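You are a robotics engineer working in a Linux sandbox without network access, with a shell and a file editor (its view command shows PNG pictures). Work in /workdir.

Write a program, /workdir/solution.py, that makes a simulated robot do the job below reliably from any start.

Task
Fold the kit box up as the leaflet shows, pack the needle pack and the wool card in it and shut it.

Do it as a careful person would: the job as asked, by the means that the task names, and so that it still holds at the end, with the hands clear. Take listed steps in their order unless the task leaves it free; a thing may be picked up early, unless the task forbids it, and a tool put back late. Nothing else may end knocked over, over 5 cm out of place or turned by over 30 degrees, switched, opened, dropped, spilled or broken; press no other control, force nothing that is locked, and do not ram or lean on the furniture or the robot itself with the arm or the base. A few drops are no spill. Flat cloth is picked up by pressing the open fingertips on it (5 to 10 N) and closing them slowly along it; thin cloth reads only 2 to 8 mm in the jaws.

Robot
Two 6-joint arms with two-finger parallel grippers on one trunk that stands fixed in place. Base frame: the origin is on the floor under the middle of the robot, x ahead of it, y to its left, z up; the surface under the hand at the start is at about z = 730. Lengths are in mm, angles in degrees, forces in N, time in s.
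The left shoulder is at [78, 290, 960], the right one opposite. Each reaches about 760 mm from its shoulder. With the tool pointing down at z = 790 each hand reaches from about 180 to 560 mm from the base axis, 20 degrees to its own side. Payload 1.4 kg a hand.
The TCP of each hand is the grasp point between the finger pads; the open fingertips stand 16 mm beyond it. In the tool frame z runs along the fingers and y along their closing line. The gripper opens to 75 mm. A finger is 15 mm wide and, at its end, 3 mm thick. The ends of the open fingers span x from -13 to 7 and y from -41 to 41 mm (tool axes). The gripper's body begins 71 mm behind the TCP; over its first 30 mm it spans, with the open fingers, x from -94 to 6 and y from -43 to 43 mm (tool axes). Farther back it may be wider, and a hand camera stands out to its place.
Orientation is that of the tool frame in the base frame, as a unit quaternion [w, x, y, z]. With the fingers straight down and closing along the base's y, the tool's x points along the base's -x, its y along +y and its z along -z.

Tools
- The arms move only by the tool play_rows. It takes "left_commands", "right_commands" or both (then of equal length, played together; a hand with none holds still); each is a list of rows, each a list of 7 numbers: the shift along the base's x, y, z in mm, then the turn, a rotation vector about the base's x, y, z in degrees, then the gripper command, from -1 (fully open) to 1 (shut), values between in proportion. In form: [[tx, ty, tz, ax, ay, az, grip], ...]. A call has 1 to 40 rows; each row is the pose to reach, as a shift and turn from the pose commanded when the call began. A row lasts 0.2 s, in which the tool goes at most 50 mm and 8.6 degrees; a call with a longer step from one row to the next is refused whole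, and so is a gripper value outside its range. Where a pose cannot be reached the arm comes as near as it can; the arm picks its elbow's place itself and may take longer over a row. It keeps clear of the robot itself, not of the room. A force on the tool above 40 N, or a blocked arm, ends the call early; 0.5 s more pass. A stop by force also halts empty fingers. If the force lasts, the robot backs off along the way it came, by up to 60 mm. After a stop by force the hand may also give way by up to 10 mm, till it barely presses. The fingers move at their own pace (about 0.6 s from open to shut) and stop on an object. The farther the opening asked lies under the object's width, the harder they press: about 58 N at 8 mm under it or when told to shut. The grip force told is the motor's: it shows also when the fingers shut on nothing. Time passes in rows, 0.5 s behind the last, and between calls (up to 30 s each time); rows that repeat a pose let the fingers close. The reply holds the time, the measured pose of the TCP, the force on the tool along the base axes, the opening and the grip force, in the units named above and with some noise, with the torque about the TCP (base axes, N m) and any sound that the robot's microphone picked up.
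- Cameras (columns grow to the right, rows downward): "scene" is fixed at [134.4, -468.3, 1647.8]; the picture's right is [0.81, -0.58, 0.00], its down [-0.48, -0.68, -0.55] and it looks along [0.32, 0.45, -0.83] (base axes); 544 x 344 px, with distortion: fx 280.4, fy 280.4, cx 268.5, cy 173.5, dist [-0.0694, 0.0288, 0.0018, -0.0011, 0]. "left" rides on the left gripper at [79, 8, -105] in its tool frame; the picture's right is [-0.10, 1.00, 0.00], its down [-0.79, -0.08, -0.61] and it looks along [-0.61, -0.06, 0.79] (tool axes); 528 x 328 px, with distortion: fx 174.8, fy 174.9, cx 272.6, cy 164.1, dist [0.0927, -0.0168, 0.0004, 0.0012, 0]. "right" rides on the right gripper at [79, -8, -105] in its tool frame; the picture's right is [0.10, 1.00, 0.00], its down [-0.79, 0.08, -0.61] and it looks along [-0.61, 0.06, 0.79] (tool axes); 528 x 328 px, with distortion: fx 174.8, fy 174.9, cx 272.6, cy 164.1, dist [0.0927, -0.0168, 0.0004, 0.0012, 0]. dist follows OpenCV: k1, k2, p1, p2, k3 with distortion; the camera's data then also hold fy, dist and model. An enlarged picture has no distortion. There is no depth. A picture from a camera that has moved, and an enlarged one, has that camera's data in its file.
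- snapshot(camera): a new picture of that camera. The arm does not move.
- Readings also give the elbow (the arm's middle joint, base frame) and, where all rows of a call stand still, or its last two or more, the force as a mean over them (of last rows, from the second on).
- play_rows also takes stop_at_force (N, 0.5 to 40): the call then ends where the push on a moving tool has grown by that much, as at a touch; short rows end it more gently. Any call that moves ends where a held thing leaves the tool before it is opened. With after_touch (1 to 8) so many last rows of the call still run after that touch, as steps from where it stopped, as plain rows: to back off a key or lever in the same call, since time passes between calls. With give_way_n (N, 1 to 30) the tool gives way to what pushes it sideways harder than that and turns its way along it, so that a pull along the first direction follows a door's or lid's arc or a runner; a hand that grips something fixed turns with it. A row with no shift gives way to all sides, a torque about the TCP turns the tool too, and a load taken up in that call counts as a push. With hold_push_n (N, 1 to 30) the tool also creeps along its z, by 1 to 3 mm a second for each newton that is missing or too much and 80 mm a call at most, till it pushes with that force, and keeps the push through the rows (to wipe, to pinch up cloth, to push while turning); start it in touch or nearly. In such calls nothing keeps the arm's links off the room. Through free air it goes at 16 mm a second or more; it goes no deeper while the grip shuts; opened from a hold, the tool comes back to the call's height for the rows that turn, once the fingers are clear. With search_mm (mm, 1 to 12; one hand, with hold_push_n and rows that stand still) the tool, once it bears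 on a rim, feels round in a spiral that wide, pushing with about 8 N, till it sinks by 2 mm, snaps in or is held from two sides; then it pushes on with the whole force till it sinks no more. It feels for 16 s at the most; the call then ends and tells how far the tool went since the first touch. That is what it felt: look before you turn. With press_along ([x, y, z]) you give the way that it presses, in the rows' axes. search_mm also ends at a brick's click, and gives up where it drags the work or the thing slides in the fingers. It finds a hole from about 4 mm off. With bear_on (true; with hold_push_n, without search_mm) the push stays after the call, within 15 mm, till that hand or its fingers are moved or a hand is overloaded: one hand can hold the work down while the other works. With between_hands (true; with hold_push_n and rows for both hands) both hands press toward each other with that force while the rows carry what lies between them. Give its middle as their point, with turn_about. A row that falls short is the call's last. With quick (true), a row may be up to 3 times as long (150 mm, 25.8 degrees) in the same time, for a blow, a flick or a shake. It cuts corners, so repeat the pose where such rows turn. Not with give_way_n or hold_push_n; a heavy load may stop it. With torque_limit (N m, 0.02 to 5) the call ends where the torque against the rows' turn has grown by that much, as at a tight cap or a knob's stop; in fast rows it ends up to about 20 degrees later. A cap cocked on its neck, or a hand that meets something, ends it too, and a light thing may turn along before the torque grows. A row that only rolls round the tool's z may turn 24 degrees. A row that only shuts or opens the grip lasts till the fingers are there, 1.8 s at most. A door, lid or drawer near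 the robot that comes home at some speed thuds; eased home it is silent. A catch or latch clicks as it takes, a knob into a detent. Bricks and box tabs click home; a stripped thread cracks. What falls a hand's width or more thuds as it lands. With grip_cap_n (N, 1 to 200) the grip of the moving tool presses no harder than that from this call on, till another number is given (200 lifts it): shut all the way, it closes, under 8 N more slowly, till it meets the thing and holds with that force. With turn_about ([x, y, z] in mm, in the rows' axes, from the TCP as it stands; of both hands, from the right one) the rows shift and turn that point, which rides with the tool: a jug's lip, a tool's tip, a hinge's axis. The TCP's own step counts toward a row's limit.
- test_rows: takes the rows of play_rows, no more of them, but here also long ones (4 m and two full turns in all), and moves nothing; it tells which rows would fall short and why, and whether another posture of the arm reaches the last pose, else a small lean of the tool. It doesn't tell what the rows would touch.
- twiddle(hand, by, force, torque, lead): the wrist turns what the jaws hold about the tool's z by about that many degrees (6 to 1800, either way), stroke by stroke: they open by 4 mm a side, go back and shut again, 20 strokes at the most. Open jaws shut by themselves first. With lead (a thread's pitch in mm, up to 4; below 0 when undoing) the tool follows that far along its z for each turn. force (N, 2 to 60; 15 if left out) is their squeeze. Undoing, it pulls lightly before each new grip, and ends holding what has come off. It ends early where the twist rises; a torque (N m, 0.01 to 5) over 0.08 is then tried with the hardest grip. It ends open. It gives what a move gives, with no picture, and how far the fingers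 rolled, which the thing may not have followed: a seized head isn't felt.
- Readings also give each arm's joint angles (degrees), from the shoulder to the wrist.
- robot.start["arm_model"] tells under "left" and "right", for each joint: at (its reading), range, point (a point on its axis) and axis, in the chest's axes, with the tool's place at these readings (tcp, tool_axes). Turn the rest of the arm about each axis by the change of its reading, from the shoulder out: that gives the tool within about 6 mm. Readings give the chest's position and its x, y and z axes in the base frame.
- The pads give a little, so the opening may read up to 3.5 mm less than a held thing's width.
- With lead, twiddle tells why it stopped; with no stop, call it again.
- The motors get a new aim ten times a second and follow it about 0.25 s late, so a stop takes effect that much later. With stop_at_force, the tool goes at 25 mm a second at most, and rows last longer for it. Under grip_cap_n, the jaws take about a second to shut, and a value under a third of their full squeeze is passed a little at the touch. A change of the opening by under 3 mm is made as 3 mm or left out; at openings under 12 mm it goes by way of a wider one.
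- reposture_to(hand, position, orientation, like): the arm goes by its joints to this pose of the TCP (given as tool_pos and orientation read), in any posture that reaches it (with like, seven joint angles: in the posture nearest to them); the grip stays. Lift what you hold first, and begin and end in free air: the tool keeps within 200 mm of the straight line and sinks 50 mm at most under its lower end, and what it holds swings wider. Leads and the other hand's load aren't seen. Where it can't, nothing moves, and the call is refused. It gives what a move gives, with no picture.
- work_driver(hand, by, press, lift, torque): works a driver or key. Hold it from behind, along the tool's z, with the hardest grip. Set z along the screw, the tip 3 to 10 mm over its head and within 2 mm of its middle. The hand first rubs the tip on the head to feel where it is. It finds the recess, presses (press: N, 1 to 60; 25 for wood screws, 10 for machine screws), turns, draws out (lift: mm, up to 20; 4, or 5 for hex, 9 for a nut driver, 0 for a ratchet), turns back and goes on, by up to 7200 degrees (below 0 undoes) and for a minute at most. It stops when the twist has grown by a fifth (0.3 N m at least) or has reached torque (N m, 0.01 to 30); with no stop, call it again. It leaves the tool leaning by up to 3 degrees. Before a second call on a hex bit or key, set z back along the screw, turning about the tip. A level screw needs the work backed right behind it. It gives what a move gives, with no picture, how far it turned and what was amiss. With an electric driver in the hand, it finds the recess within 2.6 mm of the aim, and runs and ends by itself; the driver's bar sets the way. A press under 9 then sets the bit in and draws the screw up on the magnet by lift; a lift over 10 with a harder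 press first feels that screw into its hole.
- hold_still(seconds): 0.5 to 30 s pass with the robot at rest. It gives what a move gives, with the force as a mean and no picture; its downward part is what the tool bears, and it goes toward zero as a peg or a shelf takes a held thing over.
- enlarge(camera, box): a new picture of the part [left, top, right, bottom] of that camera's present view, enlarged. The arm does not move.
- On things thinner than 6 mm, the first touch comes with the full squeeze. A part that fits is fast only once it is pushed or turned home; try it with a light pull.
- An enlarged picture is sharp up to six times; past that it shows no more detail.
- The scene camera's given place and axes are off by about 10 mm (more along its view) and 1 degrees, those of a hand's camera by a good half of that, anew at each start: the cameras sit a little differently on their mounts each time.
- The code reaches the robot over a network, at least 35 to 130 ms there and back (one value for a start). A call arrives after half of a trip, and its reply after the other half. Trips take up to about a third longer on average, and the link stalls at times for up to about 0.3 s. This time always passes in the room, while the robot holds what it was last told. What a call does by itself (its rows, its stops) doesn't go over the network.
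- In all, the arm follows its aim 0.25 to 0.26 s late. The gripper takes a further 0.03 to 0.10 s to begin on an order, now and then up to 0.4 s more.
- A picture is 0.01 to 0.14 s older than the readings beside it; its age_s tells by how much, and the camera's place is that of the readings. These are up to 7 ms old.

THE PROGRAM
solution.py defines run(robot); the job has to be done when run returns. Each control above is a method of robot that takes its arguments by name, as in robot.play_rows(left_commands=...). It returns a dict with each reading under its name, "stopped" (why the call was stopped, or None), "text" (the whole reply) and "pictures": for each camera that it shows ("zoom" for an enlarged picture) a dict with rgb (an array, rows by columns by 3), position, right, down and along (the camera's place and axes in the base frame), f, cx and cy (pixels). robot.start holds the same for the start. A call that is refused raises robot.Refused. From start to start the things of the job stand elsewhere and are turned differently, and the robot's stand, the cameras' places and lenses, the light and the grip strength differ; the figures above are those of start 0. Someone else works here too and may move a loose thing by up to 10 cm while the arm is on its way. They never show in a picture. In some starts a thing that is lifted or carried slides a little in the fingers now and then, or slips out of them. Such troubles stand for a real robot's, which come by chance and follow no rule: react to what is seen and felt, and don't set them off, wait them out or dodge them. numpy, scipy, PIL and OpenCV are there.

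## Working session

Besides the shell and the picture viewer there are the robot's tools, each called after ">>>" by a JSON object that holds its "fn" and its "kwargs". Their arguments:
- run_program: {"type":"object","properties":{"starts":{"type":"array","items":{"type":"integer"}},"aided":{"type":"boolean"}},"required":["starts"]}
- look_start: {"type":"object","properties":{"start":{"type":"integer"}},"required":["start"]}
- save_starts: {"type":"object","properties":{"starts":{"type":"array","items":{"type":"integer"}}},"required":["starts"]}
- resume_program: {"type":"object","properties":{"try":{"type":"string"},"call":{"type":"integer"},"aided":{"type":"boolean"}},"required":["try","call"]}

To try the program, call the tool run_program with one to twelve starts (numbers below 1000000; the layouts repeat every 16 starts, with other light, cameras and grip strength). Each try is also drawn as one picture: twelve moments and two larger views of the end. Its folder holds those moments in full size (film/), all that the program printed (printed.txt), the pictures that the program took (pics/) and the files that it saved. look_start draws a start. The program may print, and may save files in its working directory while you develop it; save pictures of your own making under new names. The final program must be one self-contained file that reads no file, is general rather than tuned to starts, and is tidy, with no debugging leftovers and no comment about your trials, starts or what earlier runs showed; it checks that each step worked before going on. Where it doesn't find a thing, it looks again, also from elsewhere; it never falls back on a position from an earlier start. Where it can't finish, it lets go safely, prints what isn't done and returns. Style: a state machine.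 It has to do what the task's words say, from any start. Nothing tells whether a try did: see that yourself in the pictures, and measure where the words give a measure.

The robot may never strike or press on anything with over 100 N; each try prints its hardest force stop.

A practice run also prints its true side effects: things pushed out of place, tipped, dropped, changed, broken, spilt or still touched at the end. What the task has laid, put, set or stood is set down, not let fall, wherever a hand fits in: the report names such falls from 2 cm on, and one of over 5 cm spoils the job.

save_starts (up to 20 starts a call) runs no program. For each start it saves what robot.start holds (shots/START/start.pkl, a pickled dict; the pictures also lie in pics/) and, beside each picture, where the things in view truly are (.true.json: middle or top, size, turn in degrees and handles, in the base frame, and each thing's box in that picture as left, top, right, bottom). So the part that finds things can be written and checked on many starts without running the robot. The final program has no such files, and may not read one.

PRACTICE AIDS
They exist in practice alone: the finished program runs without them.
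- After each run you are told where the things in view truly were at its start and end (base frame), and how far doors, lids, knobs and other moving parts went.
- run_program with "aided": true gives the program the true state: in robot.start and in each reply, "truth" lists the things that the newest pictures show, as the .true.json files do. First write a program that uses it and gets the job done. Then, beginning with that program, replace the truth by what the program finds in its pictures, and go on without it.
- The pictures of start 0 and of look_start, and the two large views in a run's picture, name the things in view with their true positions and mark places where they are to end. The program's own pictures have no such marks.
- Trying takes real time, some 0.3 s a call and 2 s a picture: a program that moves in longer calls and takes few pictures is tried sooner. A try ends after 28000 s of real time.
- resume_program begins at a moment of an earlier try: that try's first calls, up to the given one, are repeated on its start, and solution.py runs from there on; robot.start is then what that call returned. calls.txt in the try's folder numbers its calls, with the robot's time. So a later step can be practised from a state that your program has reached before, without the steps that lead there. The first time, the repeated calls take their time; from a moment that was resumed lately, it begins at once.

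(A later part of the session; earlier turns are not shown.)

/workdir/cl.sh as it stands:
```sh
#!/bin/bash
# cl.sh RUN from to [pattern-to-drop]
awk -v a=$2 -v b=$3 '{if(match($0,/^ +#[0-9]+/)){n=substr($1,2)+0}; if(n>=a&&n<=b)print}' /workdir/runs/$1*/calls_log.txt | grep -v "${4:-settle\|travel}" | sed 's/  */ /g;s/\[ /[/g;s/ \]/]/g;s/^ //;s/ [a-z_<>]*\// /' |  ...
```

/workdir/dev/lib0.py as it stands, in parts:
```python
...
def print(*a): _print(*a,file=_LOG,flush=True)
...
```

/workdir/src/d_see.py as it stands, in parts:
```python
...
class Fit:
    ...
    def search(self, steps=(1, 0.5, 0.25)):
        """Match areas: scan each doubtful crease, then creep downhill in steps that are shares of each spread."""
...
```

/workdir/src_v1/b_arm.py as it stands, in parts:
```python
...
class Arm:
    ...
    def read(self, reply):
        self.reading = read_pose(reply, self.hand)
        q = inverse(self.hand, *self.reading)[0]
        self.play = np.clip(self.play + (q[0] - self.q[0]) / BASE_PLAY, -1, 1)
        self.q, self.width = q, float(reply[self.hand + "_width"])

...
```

```bash
cd /workdir && sed -n '/== lid_creases/,$p' runs/092_start50/log.txt | cut -c1-130 | grep -v NOTE
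```

```text
== lid_creases #679 t=1457.0 real=756 [402, -55] 3.0 t0 bw=38 fw=89 iw=89 lbe=90 lfe=90 ls=90 l=4 lf=3 rbe=91 rfe=90 rs=90 wt=90
  lead #679-689
  see l (402,-45,4) err[ 2.2 -8.2  1.1] l=4/3 q0.96/184/1 TIP 38
  stroke rlw l cam+1 tilt0 roll33 d10 peak40 N21 room33
  TROUBLE Trouble('the robot stopped a move') ['lid_creases:1991', 'stroke:1386', 'move:360', 'move_both:369', 'play:405']
  see l (397,-49,7) err[-2.4 -8.5  0.4] llw=-5/0 rlw=7/12 lf=-4/3 q0.91/269/2 TIP 37
  lead #716-723
  see l (392,-52,4) err[ 2.6 -6.7  0.5] q0.95/177/1 TIP 36
  stroke rlw l cam+1 tilt0 roll33 d17 peak53 N20 room35
  TROUBLE Trouble('the robot stopped a move') ['lid_creases:1991', 'stroke:1386', 'move:360', 'move_both:369', 'play:405']
  see l (387,-56,4) err[ -0.1 -10.    0.8] llw=-6/1 rlw=10/20 lf=-6/3 q0.87/288/2 TIP 36
  stroke rlw l cam+1 tilt0 roll33 d20 peak58 N18 room37
  see l (378,-57,5) err[ 1.5 -9.4  1.1] rlw=17/24 q0.94/219/2 TIP 36
  stroke rlw l cam+1 tilt0 roll33 d22 peak67 N23 room39
  TROUBLE Trouble('the robot stopped a move') ['lid_creases:1991', 'stroke:1386', 'move:360', 'move_both:369', 'play:405']
  see l (371,-58,6) err[ 1.1 -9.   0.3] llw=-8/1 rlw=19/32 lf=-6/3 q0.90/271/2 TIP 35
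  lead #792-799
  see l (387,-48,3) err[ 2.3 -6.2  0.4] q0.90/164/1 TIP 36
  stroke rlw l cam+1 tilt0 roll33 d22 peak70 N20 room42
  see l (385,-50,4) err[ 0.4 -8.   0.6] rlw=39/42 q0.82/184/2 TIP 36
  stroke rlw l cam+1 tilt0 roll45 d26 peak160 N19 room36
  TROUBLE Trouble('the robot stopped a move') ['lid_creases:1991', 'stroke:1386', 'move:360', 'move_both:369', 'play:405']
  see l (368,-43,18) err[-2.2  6.   0.7] llw=5/1 rlw=77/78 lf=1/3 q0.87/504/3
  lead #846-854
  see l (364,-38,18) err[ 5.2 -5.5  1.1] l=3/2 q0.87/120/1 TIP 34
  lead #857-864
  see l (387,-46,4) err[ 2.2 -6.3  1.2] q0.96/184/1 TIP 35
  stroke rlw l cam+1 tilt0 roll45 d44 peak167 N20 room33
  TROUBLE Trouble('the robot stopped a move') ['lid_creases:1991', 'stroke:1388', 'move:360', 'move_both:369', 'play:405']
  see l (385,-54,24) err[ 4.1 -5.2  0.7] llw=-3/1 rlw=96/92 lf=1/3 q0.93/447/3 TIP 35
  lead #895-902
  see l (395,-54,4) err[ 2.3 -5.7  1.1] q0.97/173/1 TIP 35
  stroke llw l cam+1 tilt0 roll33 d10 peak40 N18 room23
  see l (393,-57,3) err[ 0.8 -6.7  0.8] llw=6/7 q0.84/371/2 TIP 35
  stroke llw l cam+1 tilt0 roll33 d16 peak51 N23 room21
  see l (391,-57,3) err[ 1.2 -7.   0.7] llw=20/22 q0.80/340/2 TIP 35
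  stroke llw l cam+1 tilt0 roll33 d22 peak71 N23 room20
  see l (393,-59,3) err[ 1.7 -6.9  0.6] llw=28/27 q0.83/303/2 TIP 35
  stroke llw l cam+1 tilt0 roll39 d21 peak90 N23 room11
  see l (394,-61,2) err[ 1.4 -6.7  0.5] llw=33/32 q0.85/317/2 TIP 34
  stroke llw l cam+1 tilt0 roll39 d23 peak154 N23 room9
  see l (394,-61,1) err[ 1.5 -7.2  1.4] llw=56/55 q0.86/289/2 TIP 35
  stroke llw l cam+1 tilt15 roll45 d35 peak167 N23 room4
  see l (399,-64,1) err[-0.5  8.5  0.9] llw=90/90 q0.85/339/2
  lead #1035-1041
  see l (394,-61,1) err[ 2.1 -5.5  0.3] l=4/2 q0.97/215/1 TIP 34
  stroke lf l cam-1 tilt0 roll33 d15 peak49 N23 room32
  see l (392,-61,1) err[ 0.  -6.   0.5] lf=4/10 q0.85/256/2 TIP 34
  stroke lf l cam-1 tilt0 roll33 d18 peak54 N23 room31
  see l (392,-62,2) err[ 0.5 -5.8  0.6] lf=10/19 q0.81/298/2 TIP 34
  stroke lf l cam-1 tilt0 roll33 d23 peak65 N23 room30
  see l (392,-63,1) err[-0.4 -8.4  0.4] lf=19/30 q0.80/283/2 TIP 34
  stroke lf l cam-1 tilt0 roll33 d25 peak78 N23 room30
  see l (392,-63,2) err[-0.7 -6.2  0.7] lf=26/37 q0.89/344/2 TIP 35
  stroke lf l cam-1 tilt0 roll33 d23 peak86 N23 room30
  see l (392,-67,2) err[ -1.3 -10.7   0.5] lf=36/48 q0.82/284/2 TIP 35
  stroke lf l cam-1 tilt0 roll33 d27 peak128 N23 room28
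  see l (393,-65,2) err[ 0.4 -8.6  0.5] lf=35/67 q0.77/277/2 TIP 35
  stroke lf l cam-1 tilt0 roll33 d27 peak128 N23 room29
  see l (393,-64,2) err[ 0.1 -8.5  0.6] lf=32/70 q0.77/270/2 TIP 35
  stroke lf l cam-1 tilt0 roll33 d26 peak128 N23 room29
  see l (394,-64,2) err[ 0.7 -7.9  0.6] lf=32/70 q0.77/271/2 TIP 35
  stroke lf l cam-1 tilt0 roll33 d26 peak128 N23 room29
  see l (393,-64,1) err[ 0.1 -9.3  0.4] lf=31/70 q0.77/271/2 TIP 35
  stroke lf l cam-1 tilt0 roll33 d25 peak128 N23 room29
  see l (393,-64,1) err[ 0.2 -9.9  0.5] lf=32/70 q0.76/264/2 TIP 35
  stroke lf l cam-1 tilt0 roll33 d26 peak128 N23 room29
  see l (393,-63,1) err[ 0.3 -9.4  0.5] lf=31/72 q0.77/274/2 TIP 35
  stroke lf l cam-1 tilt0 roll33 d25 peak128 N23 room29
  see l (394,-62,1) err[ 0.8 -8.8  0.5] lf=33/73 q0.79/275/2 TIP 35
  stroke lf l cam-1 tilt0 roll33 d26 peak128 N23 room29
  see l (394,-62,2) err[ 0.5 -8.8  0.6] lf=31/73 q0.77/263/2 TIP 35
  stroke lf l cam-1 tilt0 roll33 d25 peak128 N23 room30
  see l (394,-60,2) err[ 0.9 -7.5  0.5] lf=33/73 q0.79/281/2 TIP 35
  stroke lf l cam-1 tilt0 roll33 d26 peak128 N23 room30
  see l (393,-62,2) err[ 0.3 -9.9  0.7] lf=33/73 q0.82/317/2 TIP 35
  stroke lf l cam-1 tilt0 roll33 d26 peak128 N23 room29
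  see l (394,-61,2) err[ 0.6 -9.4  0.7] lf=33/73 q0.76/272/2 TIP 35
END lid_creases #1375 t=2724.1 real=1380 [393, -52] 1.0 t35 bw=35 fw=89 iw=90 lbe=89 lfe=90 llw=90 ls=90 lf=73 rbe=89 rfe=90 rlw=9
```

```bash
cd /workdir && grep -n "lf=35/67" -B3 runs/092_start50/calls_log.txt | cut -c1-100; N=$(grep -A1 "lf=35/67" runs/092_start50/calls_log.txt | tail -1 | cut -d' ' -f3); echo $N; ls runs/092_start50/p11*.pkl | sed 's/.*p//;s/.kl//' | tr '\n' ' '; ls runs/092_start50 | grep '^p11' | tr '\n' ' '; ./cl.sh 092_start62 715 745
```

```text
1234-   #1163 look/travel:1063 l[-30.2 151.6 119.4] m[ 1.4 -0.5 -3.7] w75 F1 L9 | [393, -56] 1.0 t35
1235-   #1165 look/travel:1063 l[  1.6 275.3 125.2] m[ 1.2 -1.2 -2.4] w75 F0 L7 | [393, -56] 1.0 t35
1236-   #1166 look/travel:1063 l[  1.6 275.3 125.1] m[ 1.2 -1.2 -2.3] w75 F1 L7 | [393, -56] 1.0 t35
1237:  see l (393,-65,2) err[ 0.4 -8.6  0.5] lf=35/67 q0.77/277/2 TIP 35
1167
kl kl kl kl kl kl kl kl kl kl p1102.pkl p1105.pkl p1122.pkl p1124.pkl p1142.pkl p1145.pkl p1164.pkl p1167.pkl p1186.pkl p1188.pkl #715 lock_front:1550 l[-1.7 52. -0.4] m[1.7 -2. 3.4] w0 F15 L84 r[-20.7 -49.2 57.2] m[0.7 4.5 4.2] w47 F5 L16 | [413, -50] 2.0 t0 fw=90 iw=35 wt=51
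#716 lock_front:1550 l[-2. 52. -0.3] m[2. -2. 3.3] w0 F15 L90 r[-20.5 -49.4 45.8] m[0.5 5. 1.2] w47 F5 L24 | [413, -50] 2.0 t0 fw=91 iw=43 wt=65
#717 lock_front:1550 l[-1.6 53.2 -0.7] m[1.6 -3.2 3.7] w0 F17 L97 r[-20.1 -57. 31.9] m[0.1 4.9 0.1] w47 F5 L27 | [413, -50] 2.0 t0 fw=89 iw=44 wt=91
#718 lock_front:1555 l[-0.8 50.9 0.4] m[0.8 -0.9 2.6] w0 F16 L71 r[-21.1 -79.3 25.] m[1.1 1.3 7.] w50 F5 L26 | [413, -50] 2.0 t1 fw=90 iw=32 wt=71
#719 lock_front:1555 l[-0.9 50.9 0.4] m[0.9 -0.9 2.6] w0 F14 L71 r[-21.4 -79.4 27.2] m[1.4 1.4 2.8] w47 F6 L23 | [413, -50] 2.0 t0 fw=90 iw=33 wt=78
#720 lock_front:1555 l[-1.3 51.3 0.1] m[1.3 -1.3 2.9] w0 F15 L72 r[-21.9 -79.2 25.9] m[1.9 1.2 -1.9] w43 F8 L24 | [413, -50] 2.0 t0 fw=90 iw=38 wt=84
NOTE lock_front:1555 row 1 (right hand): the held thing left the tool; the comma
#721 lock_front:1555 l[0.1 47.3 4.4] m[-0.1 2.7 -1.4] w0 F1 L81 r[-21.8 -81.6 25.] m[1.8 3.6 -8.] w37 F1 L26 | [413, -50] 2.0 t0 fw=90 iw=43 wt=91
#722 lock_front:1555 l[-1.5 50.7 0.] m[1.5 -0.7 3.] w0 F17 L76 r[-21.4 -79.1 21.7] m[1.4 1.1 -4.7] w37 F7 L22 | [413, -50] 2.0 t0 fw=90 iw=42 wt=93
NOTE lock_front:1555 row 1 (right hand): the held thing left the tool; the comma
#723 lock_front:1555 l[-0.4 46.3 4.6] m[0.4 3.7 -1.6] w0 F2 L85 r[-21.9 -80.6 13.8] m[1.9 2.6 -1.8] w28 F1 L19 | [413, -50] 2.0 t0 fw=90 iw=55 wt=98
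#724 lock_front:1555 l[-0.7 50.5 -0.3] m[0.7 -0.5 3.3] w0 F16 L80 r[-21.7 -79.5 12.] m[1.7 1.5 0.] w28 F7 L17 | [413, -50] 2.0 t0 fw=90 iw=55 wt=98
#725 lock_front:1555 l[-1. 50.7 -0.6] m[1. -0.7 3.6] w0 F18 L80 r[-21.4 -78.1 12.] m[1.4 0.1 -1.] w23 F7 L12 | [413, -50] 2.0 t0 fw=89 iw=65 wt=95
#726 lock_front:1556 l[-1.1 50.9 -0.7] m[1.1 -0.9 3.7] w0 F19 L83 r[-21.2 -79.3 13.3] m[1.2 1.3 -2.3] w9 F5 L6 | [413, -50] 2.0 t0 fw=90 iw=110 wt=70
#727 lock_front:1557 l[-1.1 50.9 -0.7] m[1.1 -0.9 3.7] w0 F18 L83 r[-21.2 -79.5 13.2] m[1.2 1.5 -2.2] w9 F4 L6 | [413, -50] 2.0 t0 fw=90 iw=110 wt=70
#728 lock_front:1559 l[-1. 50.9 -0.7] m[1. -0.9 3.7] w0 F18 L83 r[-21.5 -80.6 10.6] m[1.5 2.6 -3.6] w9 F16 L34 | [413, -50] 2.0 t0 fw=90 iw=110 wt=70
#729 lock_front:1559 l[-1. 50.9 -0.8] m[1. -0.9 3.8] w0 F17 L83 r[-21.6 -80.7 10.6] m[1.6 2.7 -3.6] w9 F16 L34 | [413, -50] 2.0 t0 fw=90 iw=110 wt=70
#730 lock_front:1560 l[-0.9 51. -0.8] m[0.9 -1. 3.8] w0 F18 L83 r[-21.5 -80.6 10.6] m[1.5 2.6 -3.6] w9 F16 L34 | [413, -50] 2.0 t0 fw=90 iw=110 wt=70
NOTE lock_front:1555 row 2 (right hand): the force on the tool passed its limit at 40 N (the readings are from after the stop); the commanded pose is now the measured one
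#731 lock_front:1555 l[0.5 45.8 4.4] m[-0.5 4.2 -1.4] w0 F1 L90 r[-21.8 -84.1 0.7] m[1.8 6.1 9.3] w17 F1 L17 | [413, -50] 2.0 t0 fw=90 iw=109 wt=70
TROUBLE Trouble('the robot stopped a move') ['inner_wall:1947', 'w:2130', 'lock_front:1555', 'work:1314', 'move_both:369', 'play:405']
#732 let_go:1086 l[-1.6 53.8 19.9] m[3.4 -1.9 0.3] w15 F2 L4 r[-21.4 -75.7 16.8] m[-0.2 -0.1 -0.] w17 F2 L17 | [413, -50] 2.0 t0 fw=90 iw=109 wt=70
#733 let_go:1087 l[3. 87.3 51.1] m[6.1 -2.5 6.1] w15 F2 L10 r[-21.4 -75.7 16.9] m[-0.2 -0.1 -0.1] w17 F1 L17 | [413, -50] 2.0 t0 fw=90 iw=109 wt=70
#737 let_go:1086 r[-21.5 -76.1 17.] m[0.2 0.4 -0.1] w32 F1 L1 | [413, -49] 2.0 t0 fw=90 iw=108 wt=70
#738 let_go:1087 r[-20.5 -76.2 63.3] m[0.1 0.1 3.5] w32 F1 L11 | [413, -49] 2.0 t0 fw=90 iw=108 wt=70
see r (406,-49,1) err[-7.3 0.1 -0.5] fw=93/90 iw=14/108 q0.82/201/2
STATE inner_wall 746 1556.6
```

```bash
cd /workdir && ./cl.sh 092_start50 690 845 'settle\|travel\|lead\|let_go\|see\|STATE' | grep -B5 "NOTE" | cut -c1-170
```

```text
#701 stroke:1384 l[99.8 201.8 -0.] m[-0.3 1. 7.1] w55 F11 L43 | [400, -37] 3.0 t38 bw=38 lf=3
#702 stroke:1384 l[99. 202.2 -2.6] m[0.5 0.6 9.7] w55 F23 L85 | [400, -37] 3.0 t38 bw=38 lf=3
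#703 stroke:1386 l[96.2 203.1 -3.9] m[3.3 -0.3 11.] w52 F24 L82 | [400, -37] 3.0 t38 bw=38 lf=3
#704 stroke:1386 l[68.3 203.5 -2.1] m[3.7 -0.7 11.1] w52 F23 L85 | [400, -37] 3.0 t38 bw=38 lf=3 rlw=16
#705 stroke:1386 l[68.7 204.1 -3.5] m[3.3 -1.3 13.2] w44 F15 L110 | [399, -38] 3.0 t38 bw=37 lf=3 rlw=28
NOTE stroke:1386 row 6 (left hand): the arm was blocked (hand on something o
--
#735 stroke:1384 l[98.4 204.2 0.8] m[-2.5 -1.4 6.1] w62 F8 L30 | [389, -44] 2.0 t37 bw=36 lf=3 rlw=12
#736 stroke:1384 l[97.9 204.5 -1.9] m[-2. -1.7 8.8] w62 F19 L66 | [389, -44] 2.0 t37 bw=36 lf=3 rlw=12
#737 stroke:1386 l[96. 204.6 -1.9] m[-0.2 -1.7 8.9] w57 F19 L65 | [390, -44] 2.0 t37 bw=36 lf=3 rlw=12
#738 stroke:1386 l[64.9 205.1 -0.2] m[0.1 -2.2 9.2] w55 F19 L66 | [390, -44] 2.0 t37 bw=36 lf=3 rlw=29
#739 stroke:1386 l[64.6 205.5 -2.6] m[0.4 -2.7 12.3] w48 F17 L87 | [389, -45] 3.0 t36 bw=36 lf=3 rlw=42
NOTE stroke:1386 row 6 (left hand): the arm was blocked (hand on something o
--
#777 stroke:1384 l[96.4 202.1 0.5] m[-3.4 0.7 6.3] w65 F11 L35 | [376, -47] 4.0 t36 bw=36 lf=3 rlw=24
#778 stroke:1384 l[94.1 202.9 -2.8] m[-1.1 -0.1 9.7] w65 F23 L70 | [376, -47] 4.0 t36 bw=36 lf=3 rlw=24
#779 stroke:1386 l[92.9 202. -2.2] m[0.1 0.8 9.1] w59 F21 L70 | [376, -47] 4.0 t36 bw=36 lf=3 rlw=24
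#780 stroke:1386 l[62.4 204.3 -1.5] m[-2. -1.4 10.5] w51 F18 L72 | [376, -47] 4.0 t36 bw=36 lf=3 rlw=43
#781 stroke:1386 l[59.5 204.5 -3.8] m[0.9 -1.7 13.5] w46 F17 L93 | [376, -47] 4.0 t36 bw=36 lf=3 rlw=58
NOTE stroke:1386 row 6 (left hand): the arm was blocked (hand on something o
--
#830 stroke:1384 l[56.6 203.7 -0.2] m[-0.4 -0.8 8.8] w75 F19 L53 | [385, -42] 3.0 t36 bw=36 lf=3 rlw=42
#831 stroke:1386 l[56.2 204.3 -0.2] m[0. -1.5 8.8] w60 F19 L54 | [385, -42] 3.0 t36 bw=36 lf=3 rlw=42
#832 stroke:1386 l[50.5 204.1 -1.3] m[5.8 -1.3 10.5] w46 F21 L70 | [385, -42] 3.0 t36 bw=36 lf=3 rlw=76
#833 stroke:1386 l[46.6 205.1 -3.4] m[9.6 -2.3 13.2] w36 F17 L95 | [385, -42] 3.0 t36 bw=36 lf=3 rlw=99
#834 stroke:1386 l[49. 204.7 -5.1] m[7.3 -1.9 15.6] w14 F17 L113 | [385, -42] 3.0 t36 bw=36 lf=3 rlw=145
NOTE stroke:1386 row 3 (left hand): the arm was blocked (hand on something o
```

```bash
cd /workdir && for d in runs/092* runs/085*; do echo "$d $(grep 'lock_front\|heard' $d/calls_log.txt | sed 's/  */ /g' | awk '/click/{printf "CLICK%d ", gsub(/click/,"")} /#/{if(match($0,/lock_front:[0-9]+/)){n=substr($0,RSTART+11,4); match($0,/iw=[0-9]+ wt=[0-9]+/); a=substr($0,RSTART,RLENGTH); gsub(/[a-z=]/,"",a); gsub(/ /,"/",a); s=$0; w=""; while(match(s,/ w[0-9]+ /)){x=substr(s,RSTART+2,RLENGTH-3); if(x+0>0) w=x; s=substr(s,RSTART+RLENGTH)}; printf "%s:%s ", w, a}}' | tr ' ' '\n' | tail -n 13 | tr '\n' ' ')" | cut -c6-190; done
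```

```text
092_start40 8:110/70 8:110/70 8:110/70 8:110/70 17:108/70 17:108/70 8:111/69 8:111/69 8:111/69 CLICK2 10:97/83 9:97/83 30:96/83 
092_start48 46:31/79 47:30/82 43:35/89 37:40/94 27:54/98 22:62/96 9:108/72 8:108/72 8:108/72 CLICK2 9:97/83 9:97/83 30:97/82 
092_start49 47:32/79 43:36/88 36:42/95 37:42/96 28:56/98 23:63/96 9:110/70 9:110/70 9:110/70 CLICK2 9:98/82 9:98/82 30:97/82 
092_start50 50:32/65 48:34/73 44:37/82 37:43/93 29:53/98 22:63/96 9:111/70 9:110/70 8:110/70 CLICK2 9:98/82 9:98/82 30:97/82 
092_start51 46:33/79 42:36/87 35:44/94 29:52/98 29:53/98 22:68/93 8:108/72 8:108/72 8:108/72 CLICK2 9:99/81 9:99/81 30:98/81 
092_start53 47:30/82 43:35/89 36:42/97 36:42/97 28:55/98 24:62/96 9:108/72 8:108/72 8:108/72 CLICK2 9:97/83 9:97/83 30:96/83 
092_start54 42:38/87 35:44/96 36:43/96 28:54/98 29:55/98 23:64/96 8:109/71 8:109/71 8:109/71 CLICK2 10:98/82 10:98/82 30:97/82 
092_start57 9:110/70 9:110/70 9:110/70 9:110/70 17:109/70 17:109/70 8:111/69 8:111/69 8:111/69 CLICK2 10:98/82 10:98/82 30:97/82 
092_start58 42:35/88 35:41/95 36:41/96 30:51/97 29:54/97 22:67/94 9:110/70 8:110/70 8:110/70 CLICK2 10:98/82 10:98/82 30:98/82 
092_start61 43:34/89 36:42/97 37:42/97 27:57/98 27:58/98 23:69/92 8:110/70 8:110/70 8:110/70 CLICK2 9:98/82 9:98/82 30:97/82 
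092_start62 47:33/78 43:38/84 37:43/91 37:42/93 28:55/98 28:55/98 23:65/95 9:110/70 9:110/70 9:110/70 9:110/70 9:110/70 17:109/70 
092_start63 50:33/70 46:35/76 43:40/83 37:47/90 28:54/98 22:63/96 9:108/72 8:108/72 8:108/72 CLICK2 10:98/82 9:98/82 30:97/82 
085_start17 50:32/65 48:34/73 43:38/82 37:42/90 28:52/97 22:61/96 9:110/70 8:110/70 8:110/70 CLICK2 10:98/83 9:98/83 30:97/82 
085_start20 42:47/88 42:47/87 36:51/91 36:50/91 29:55/96 22:69/91 8:108/72 8:108/72 8:108/72 CLICK2 9:98/82 9:98/82 30:98/81 
085_start22 50:32/68 46:36/76 43:40/82 36:45/91 28:55/98 22:65/95 9:102/78 9:102/78 9:102/78 CLICK2 10:97/83 10:97/83 31:96/83 
085_start23 47:30/83 43:32/92 37:40/96 29:55/98 29:56/98 24:64/96 9:111/69 8:111/70 8:111/70 CLICK2 10:99/81 10:99/81 30:98/81 
085_start24 42:36/89 36:40/96 36:40/96 28:53/98 28:53/98 22:63/96 12:103/70 9:108/72 9:108/72 CLICK2 9:96/84 9:96/84 30:96/84 
085_start25 47:33/80 43:38/87 37:44/94 28:56/97 28:57/98 23:67/93 9:110/70 8:110/70 8:110/70 CLICK2 9:98/83 9:98/83 30:97/82 
085_start26 49:28/70 47:30/79 43:34/87 37:40/93 29:50/98 22:62/96 8:111/69 8:111/69 8:111/69 CLICK2 10:99/82 10:99/82 30:98/81 
085_start27 46:31/82 46:31/83 43:35/90 36:43/97 29:54/98 22:69/92 9:108/72 8:108/72 8:108/72 CLICK2 10:100/81 9:100/81 30:99/80 
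085_start28 50:40/66 47:41/73 43:45/80 37:50/88 28:58/96 22:66/94 9:108/72 9:108/72 9:108/72 CLICK2 10:98/83 9:98/83 30:97/82 
085_start29 46:29/80 43:32/88 37:39/96 29:53/98 29:54/98 22:67/94 9:109/71 9:109/71 9:109/71 CLICK2 9:98/82 9:98/82 30:97/82 
085_start30 46:29/82 42:33/90 37:37/96 37:37/97 28:54/98 22:64/95 8:108/72 8:108/72 8:108/72 CLICK2 10:97/84 9:97/84 30:96/83 
085_start31 47:38/74 43:41/83 36:47/90 37:48/91 29:56/98 24:64/96 9:110/70 9:110/70 9:110/70 CLICK2 10:99/82 9:99/82 30:98/81 
```

```bash
cd /workdir && for s in 40 57 48 49 50 58 61; do echo "-- $s"; grep 'lock_front:15\(5[679]\|60\)\|heard' runs/092_start$s/calls_log.txt | sed 's/  */ /g;s/\[ /[/g;s/lock_front://;s/inner_wall\///;s/|.*fw/fw/' | sed -E 's/[lr]\[[^]]*\] m\[[^]]*\] w0 F[0-9]+ L[0-9]+ //' | grep -v ':1557\| 1557' | cut -c1-120; done
```

```text
-- 40
 #664 1556 l[23.8 -79.2 14.8] m[-3.8 1.2 -3.8] w9 F5 L10 fw=90 iw=110 wt=70
 #666 1559 l[24.1 -79.7 13.9] m[-4.1 1.7 -6.9] w8 F17 L36 fw=90 iw=110 wt=70
 #667 1559 l[24.1 -79.7 13.9] m[-4.1 1.7 -6.9] w8 F17 L36 fw=90 iw=110 wt=70
 #668 1560 l[24.1 -79.7 13.9] m[-4.1 1.7 -6.9] w8 F18 L36 fw=90 iw=110 wt=70
 #671 1556 l[21.8 -79.3 18.6] m[-1.8 1.3 6.4] w8 F3 L8 fw=90 iw=111 wt=69
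 #673 1559 l[22.2 -79.3 17.9] m[-2.2 1.3 -10.9] w8 F18 L40 fw=90 iw=111 wt=69
 NOTE 1559 heard: click, click
 #674 1559 l[21.2 -79.2 2.4] m[-1.2 1.2 4.6] w10 F8 L25 fw=90 iw=97 wt=83
 #675 1560 l[21.2 -79.3 2.3] m[-1.2 1.3 4.7] w9 F12 L25 fw=90 iw=97 wt=83
-- 57
 #729 1556 r[-21.6 -74.4 14.9] m[1.6 -3.6 -3.9] w9 F5 L8 fw=90 iw=110 wt=70
 #731 1559 r[-22.1 -75.2 12.9] m[2.1 -2.8 -5.9] w9 F15 L34 fw=90 iw=110 wt=70
 #732 1559 r[-22.1 -75.2 12.8] m[2.1 -2.8 -5.8] w9 F17 L34 fw=90 iw=110 wt=70
 #733 1560 r[-22.1 -75.2 12.8] m[2.1 -2.8 -5.8] w9 F18 L34 fw=90 iw=110 wt=70
 #736 1556 r[-21. -74.1 18.6] m[1. -3.9 6.4] w8 F3 L9 fw=90 iw=111 wt=69
 #738 1559 r[-21.7 -74.6 15.9] m[1.7 -3.4 -8.9] w8 F20 L37 fw=90 iw=111 wt=69
 NOTE 1559 heard: click, click
 #739 1559 r[-21.6 -74.6 4.5] m[1.6 -3.4 2.5] w10 F11 L26 fw=90 iw=98 wt=82
 #740 1560 r[-21.5 -74.6 3.7] m[1.5 -3.4 3.3] w10 F10 L25 fw=90 iw=98 wt=82
-- 48
 #585 1556 r[-21.8 -77.4 17.5] m[1.8 -0.6 -6.5] w9 F5 L7 fw=90 iw=108 wt=72
 #587 1559 r[-22.4 -78.8 15.5] m[2.4 0.8 -8.5] w8 F16 L39 fw=90 iw=108 wt=72
 NOTE 1559 heard: click, click
 #588 1559 r[-21.2 -79.5 2.3] m[1.2 1.5 4.7] w9 F8 L26 fw=90 iw=97 wt=83
 #589 1560 r[-21.1 -79.6 1.4] m[1.1 1.6 5.6] w9 F7 L26 fw=90 iw=97 wt=83
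-- 49
 #595 1556 r[-22.3 -77.5 14.2] m[2.3 -0.5 -3.2] w9 F4 L6 fw=90 iw=110 wt=70
 #597 1559 r[-22.7 -77.8 12. ] m[2.7 -0.2 -5. ] w9 F15 L33 fw=90 iw=110 wt=70
 NOTE 1559 heard: click, click
 #598 1559 r[-22.3 -78.4 2.6] m[2.3 0.4 4.4] w9 F5 L24 fw=90 iw=98 wt=82
 #599 1560 r[-22.3 -78.3 0.1] m[2.3 0.3 6.9] w9 F8 L22 fw=90 iw=98 wt=82
-- 50
 #585 1556 r[-22.1 -77.2 17.4] m[2.1 -0.8 -6.4] w9 F5 L6 fw=90 iw=111 wt=70
 #587 1559 r[-22.3 -78.4 15.5] m[2.3 0.4 -8.5] w8 F17 L36 fw=90 iw=110 wt=70
 NOTE 1559 heard: click, click
 #588 1559 r[-21.6 -78.5 0.5] m[1.6 0.5 6.5] w9 F7 L22 fw=90 iw=98 wt=82
 #589 1560 r[-21.6 -78.5 0.5] m[1.6 0.5 6.5] w9 F10 L22 fw=90 iw=98 wt=82
-- 58
 #573 1556 r[-19.7 -76.7 14.5] m[-0.3 -1.3 -3.5] w9 F5 L5 fw=90 iw=110 wt=70
 #575 1559 r[-20.2 -76.9 13.4] m[0.2 -1.1 -6.4] w8 F15 L34 fw=90 iw=110 wt=70
 NOTE 1559 heard: click, click
 #576 1559 r[-19.9 -77.1 4. ] m[-0.1 -0.9 3. ] w10 F9 L25 fw=90 iw=98 wt=82
 #577 1560 r[-19.8 -77. 3.1] m[-0.2 -1. 3.9] w10 F9 L24 fw=90 iw=98 wt=82
-- 61
 #581 1556 r[-22.2 -78.2 13. ] m[2.2 0.2 -2. ] w8 F3 L5 fw=90 iw=110 wt=70
 #583 1559 r[-22.6 -78.7 10.8] m[2.6 0.7 -3.8] w8 F15 L32 fw=90 iw=110 wt=70
 NOTE 1559 heard: click, click
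 #584 1559 r[-22.4 -79. 0.9] m[2.4 1. 6.1] w9 F8 L23 fw=90 iw=98 wt=82
 #585 1560 r[-22.4 -79. 0.8] m[2.4 1. 6.2] w9 F10 L23 fw=90 iw=98 wt=82
```

```bash
cd /workdir && grep -h "blocked" runs/092_start50/calls.txt runs/092_start50/printed.txt 2>/dev/null | head -3 | cut -c1-400; cat > t38.py <<'EOF'
import glob,re,collections
import numpy as np
rows=[]
for f in glob.glob('runs/092*/calls_log.txt')+glob.glob('runs/085*/calls_log.txt'):
    L=open(f).read().split('\n');cur=None
    for i,l in enumerate(L):
        if l.startswith('  stroke '):
            w=l.split();cur=dict(f=f[5:16],name=w[1],hand=w[2],cam=w[3],tilt=w[4],roll=w[5],d=w[6],peak=w[7],N=w[8],room=w[9],LF=[],stop='');rows.append(cur)
        elif cur and re.search(r'stroke:\d+',l):
            if 'NOTE' in l:
                if 'blocked' in l: cur['stop']='blk'
                elif '40 N' in l: cur['stop']='F40'
            elif not cur['stop']:
                m=re.search(cur['hand']+r'\[.*?\] m\[.*?\] w\d+ F(\d+) L(\d+)',l)
                if m: cur['LF'].append((int(m.group(2)),int(m.group(1))))
C=collections.defaultdict(list)
for r in rows: C[(r['f'][:3],r['name'][1:] if r['name'][0] in 'lr' and r['name']!='lf' else r['name'],r['cam'],r['tilt'])].append(r['stop'])
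for k in sorted(C): print(k,len(C[k]),dict(collections.Counter(x for x in C[k] if x)))
for r in rows:
    if r['stop'] and r['f'][:3]=='092': print(r['f'][-2:],r['name'],r['hand'],r['cam'],r['tilt'],r['roll'],r['d'],r['N'],r['room'],r['stop'],r['LF'][-3:])
ex=[max(l-4*f for l,f in r['LF'] if l>45) for r in rows if not r['stop'] and any(l>45 for l,f in r['LF'])];print(np.percentile(ex,[50,75,90,97,100]))
EOF
python3 t38.py
```

```text
('085', 'iw', 'cam-1', 'tilt0') 32 {}
('085', 'lf', 'cam-1', 'tilt0') 42 {}
('085', 'lf', 'cam-1', 'tilt15') 1 {}
('085', 'lw', 'cam+1', 'tilt0') 76 {'blk': 12, 'F40': 1}
('085', 'lw', 'cam+1', 'tilt15') 9 {}
('085', 'lw', 'cam+1', 'tilt28') 6 {}
('085', 'lw', 'cam-1', 'tilt0') 5 {}
('085', 's', 'cam+1', 'tilt0') 48 {'F40': 9, 'blk': 2}
('085', 's', 'cam+1', 'tilt15') 10 {}
('085', 's', 'cam+1', 'tilt28') 3 {}
('085', 's', 'cam-1', 'tilt0') 54 {'blk': 2, 'F40': 1}
('085', 's', 'cam-1', 'tilt15') 8 {'blk': 1}
('085', 's', 'cam-1', 'tilt28') 6 {}
('092', 'iw', 'cam-1', 'tilt0') 27 {}
('092', 'iw', 'cam-1', 'tilt15') 3 {}
('092', 'lf', 'cam-1', 'tilt0') 75 {}
('092', 'lf', 'cam-1', 'tilt15') 1 {}
('092', 'lw', 'cam+1', 'tilt0') 86 {'blk': 15}
('092', 'lw', 'cam+1', 'tilt15') 8 {}
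('092', 'lw', 'cam+1', 'tilt28') 7 {}
('092', 'lw', 'cam-1', 'tilt0') 5 {}
('092', 's', 'cam+1', 'tilt0') 44 {'blk': 3, 'F40': 2}
('092', 's', 'cam+1', 'tilt15') 8 {}
('092', 's', 'cam+1', 'tilt28') 4 {}
('092', 's', 'cam-1', 'tilt0') 48 {'F40': 3, 'blk': 5}
('092', 's', 'cam-1', 'tilt15') 11 {'blk': 1}
('092', 's', 'cam-1', 'tilt28') 7 {}
48 rlw l cam+1 tilt0 roll33 d21 N23 room37 blk [(79, 23), (79, 23), (104, 22)]
48 rlw l cam+1 tilt0 roll45 d22 N22 room37 blk [(61, 23), (79, 22), (104, 20)]
49 rs r cam-1 tilt0 roll45 d16 N16 room33 F40 [(79, 25), (94, 24), (115, 23)]
49 rlw l cam+1 tilt0 roll45 d22 N20 room35 blk [(67, 25), (77, 26), (102, 24)]
58 rlw l cam+1 tilt0 roll33 d21 N23 room35 blk [(74, 22), (73, 21), (96, 16)]
63 rlw l cam+1 tilt0 roll33 d10 N22 room38 blk [(80, 20), (82, 22), (105, 17)]
40 ls l cam+1 tilt0 roll33 d10 N13 room14 blk [(124, 25), (89, 11), (89, 10)]
40 ls l cam+1 tilt0 roll33 d13 N13 room13 blk [(91, 22), (92, 22), (115, 18)]
40 ls l cam-1 tilt15 roll33 d14 N15 room26 blk [(76, 20), (78, 19), (100, 18)]
40 ls l cam-1 tilt0 roll45 d15 N16 room25 blk [(89, 25), (113, 25), (110, 16)]
57 rs l cam+1 tilt0 roll45 d16 N20 room38 blk [(72, 24), (88, 24), (112, 22)]
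57 ls l cam+1 tilt0 roll33 d10 N23 room16 F40 [(46, 25), (44, 24), (47, 23)]
57 rlw l cam+1 tilt0 roll33 d10 N22 room35 blk [(80, 24), (81, 24), (105, 20)]
57 rlw l cam+1 tilt0 roll33 d21 N20 room36 blk [(70, 19), (70, 19), (90, 16)]
53 ls l cam-1 tilt0 roll33 d13 N23 room30 F40 [(42, 10), (44, 13), (86, 25)]
53 ls l cam-1 tilt0 roll33 d13 N23 room31 F40 [(44, 12), (46, 13), (87, 24)]
53 ls l cam-1 tilt0 roll33 d15 N22 room31 blk [(89, 24), (87, 23), (110, 23)]
53 llw r cam+1 tilt0 roll33 d21 N23 room35 blk [(75, 23), (75, 22), (99, 22)]
61 rlw l cam+1 tilt0 roll33 d10 N23 room31 blk [(77, 22), (77, 22), (97, 22)]
61 rlw l cam+1 tilt0 roll45 d26 N22 room37 blk [(57, 22), (71, 22), (94, 21)]
50 rs r cam-1 tilt0 roll33 d14 N20 room26 blk [(90, 24), (88, 24), (111, 23)]
50 rlw l cam+1 tilt0 roll33 d10 N21 room33 blk [(82, 24), (85, 23), (110, 15)]
50 rlw l cam+1 tilt0 roll33 d17 N20 room35 blk [(65, 19), (66, 19), (87, 17)]
50 rlw l cam+1 tilt0 roll33 d22 N23 room39 blk [(70, 21), (72, 18), (93, 17)]
50 rlw l cam+1 tilt0 roll45 d26 N19 room36 blk [(70, 21), (95, 17), (113, 17)]
50 rlw l cam+1 tilt0 roll45 d44 N20 room33 blk [(109, 16), (112, 15), (117, 15)]
62 rs r cam-1 tilt0 roll33 d15 N22 room34 blk [(83, 23), (82, 22), (105, 23)]
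62 rs r cam-1 tilt0 roll33 d16 N19 room36 blk [(67, 20), (84, 18), (105, 17)]
54 ls l cam+1 tilt0 roll33 d13 N23 room17 F40 [(45, 25), (45, 25), (44, 24)]
[ -7.    41.    51.    90.44 140.  ]
```

```bash
cd /workdir && ls runs/092_start50 | grep -v pkl; grep -n "block" runs/092_start50/calls.txt | head -2 | cut -c1-500; sed -n 706p runs/092_start50/calls.txt | cut -c1-300; cat >> t38.py <<'EOF'
import matplotlib;matplotlib.use('Agg');import matplotlib.pyplot as P
for r in rows:
    a=np.array([x for x in r['LF'] if x[0]>60]).reshape(-1,2)
    P.plot(a[:,1]+np.random.rand(len(a))-.5,a[:,0],'.',color='0.6',ms=3)
for r in rows:
    if r['stop']=='blk': a=np.array(r['LF'][-2:]);P.plot(a[:,1],a[:,0],'r-',lw=.5);P.plot(a[-1,1],a[-1,0],'ro',ms=4)
P.plot([5,25],[70,150],'b');P.xlabel('F');P.ylabel('L');P.savefig('v/a.png',dpi=90)
EOF
python3 t38.py 2>&1 | tail -1
```

```text
calls.txt
calls_log.txt
film
film.png
log.txt
pics
printed.txt
solution.py
706 1506.8 s play_rows
ModuleNotFoundError: No module named 'matplotlib'
```

```bash
cd /workdir && python3 - <<'EOF'
s=open('t38.py').read();s=s[:s.index('import matplotlib')]
s=s[:s.index('C=collections')]+'''
H=collections.Counter();B=collections.Counter()
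for r in rows:
    for l,f in r['LF']:
        if l>=80 and f>=10: H[l//10*10,f//2*2]+=1
    if r['stop']=='blk': l,f=r['LF'][-1];B[l//10*10,f//2*2]+=1
print('   ',*[f'{f:7d}' for f in range(10,30,2)])
for l in range(150,70,-10): print(f'{l:3d}',*[f"{H[l,f] or '':>4}"+(f'/{B[l,f]:<2}' if B[l,f] else '   ') for f in range(10,30,2)])
import itertools
for r in rows:
    if r['name'] in('rlw','llw') and r['cam']=='cam+1' and not r['stop'] and max(l for l,f in r['LF'])>112: print(r['f'][-2:],r['name'],r['roll'],r['N'],[x for x in r['LF'] if x[0]>60][-7:])
'''
open('t39.py','w').write(s)
EOF
python3 t39.py | head -34
```

```text
         10      12      14      16      18      20      22      24      26      28
150                                                                                
140                                                                                
130                                    2/1             6       4                   
120                           10      52/2    60/1    44      32       2       2   
110                   14/2    48/2    44/2    61/2    68/4    35       8       4   
100            9      32/1    23/2    17/3    29/3    63/3    54/2    14       4   
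 90    2       5       4      14/4    10      37/1    85/3   106      36       3   
 80    6/1             1       7/1     9      36     131     214      51       7   
48 rlw roll45 N20 [(71, 20), (91, 20), (114, 23), (115, 17), (119, 19), (119, 19), (119, 20)]
49 rlw roll33 N23 [(80, 25), (80, 25), (76, 27), (97, 27), (120, 23), (120, 23), (67, 10)]
49 rlw roll33 N23 [(78, 25), (78, 24), (74, 25), (95, 23), (119, 22), (119, 21), (66, 7)]
49 rlw roll45 N20 [(65, 22), (84, 24), (110, 25), (117, 24), (123, 23), (124, 20), (124, 22)]
49 llw roll45 N23 [(89, 22), (105, 22), (113, 23), (115, 23), (115, 23)]
58 rlw roll33 N23 [(83, 24), (81, 24), (81, 24), (102, 22), (125, 19), (125, 19), (70, 8)]
58 rlw roll45 N20 [(96, 22), (116, 22), (111, 21), (115, 22), (117, 17), (116, 17), (61, 7)]
63 rlw roll33 N23 [(74, 21), (74, 20), (75, 20), (96, 17), (115, 16), (115, 15)]
63 rlw roll45 N23 [(74, 21), (94, 20), (114, 23), (117, 22), (121, 23), (123, 23), (123, 22)]
63 llw roll45 N23 [(66, 19), (64, 23), (75, 19), (94, 19), (110, 32), (124, 2)]
40 llw roll33 N23 [(83, 25), (82, 24), (82, 26), (104, 24), (124, 20), (125, 17), (72, 7)]
40 llw roll33 N23 [(77, 21), (74, 23), (75, 23), (96, 18), (119, 17), (119, 17), (62, 7)]
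40 llw roll45 N22 [(67, 24), (79, 26), (100, 25), (118, 24), (120, 25), (121, 25), (63, 12)]
40 llw roll45 N23 [(78, 22), (97, 23), (119, 26), (122, 25), (128, 25), (128, 25), (128, 24)]
57 rlw roll45 N23 [(100, 24), (122, 23), (127, 24), (130, 24), (130, 23), (130, 23), (65, 11)]
53 llw roll33 N21 [(83, 24), (82, 25), (82, 24), (104, 23), (121, 18), (121, 19), (73, 8)]
53 llw roll45 N21 [(99, 23), (125, 21), (120, 20), (123, 19), (123, 18), (123, 19), (65, 7)]
61 rlw roll45 N20 [(63, 20), (82, 19), (106, 19), (109, 18), (115, 16), (115, 17), (115, 18)]
61 llw roll45 N23 [(89, 22), (105, 21), (112, 24), (114, 22), (114, 22)]
50 llw roll39 N23 [(96, 23), (110, 25), (118, 27), (115, 30)]
54 rlw roll33 N23 [(82, 23), (79, 24), (79, 23), (101, 22), (124, 21), (124, 20), (66, 8)]
54 rlw roll33 N23 [(82, 26), (80, 24), (78, 24), (101, 23), (125, 18), (125, 18), (69, 7)]
54 rlw roll45 N19 [(127, 19), (137, 2), (125, 22), (129, 26), (120, 26), (118, 24), (70, 13)]
54 rlw roll45 N23 [(99, 23), (122, 24), (124, 24), (128, 23), (130, 23), (130, 22), (63, 10)]
51 llw roll33 N23 [(82, 25), (81, 25), (81, 25), (102, 23), (123, 20), (123, 19), (66, 7)]
```

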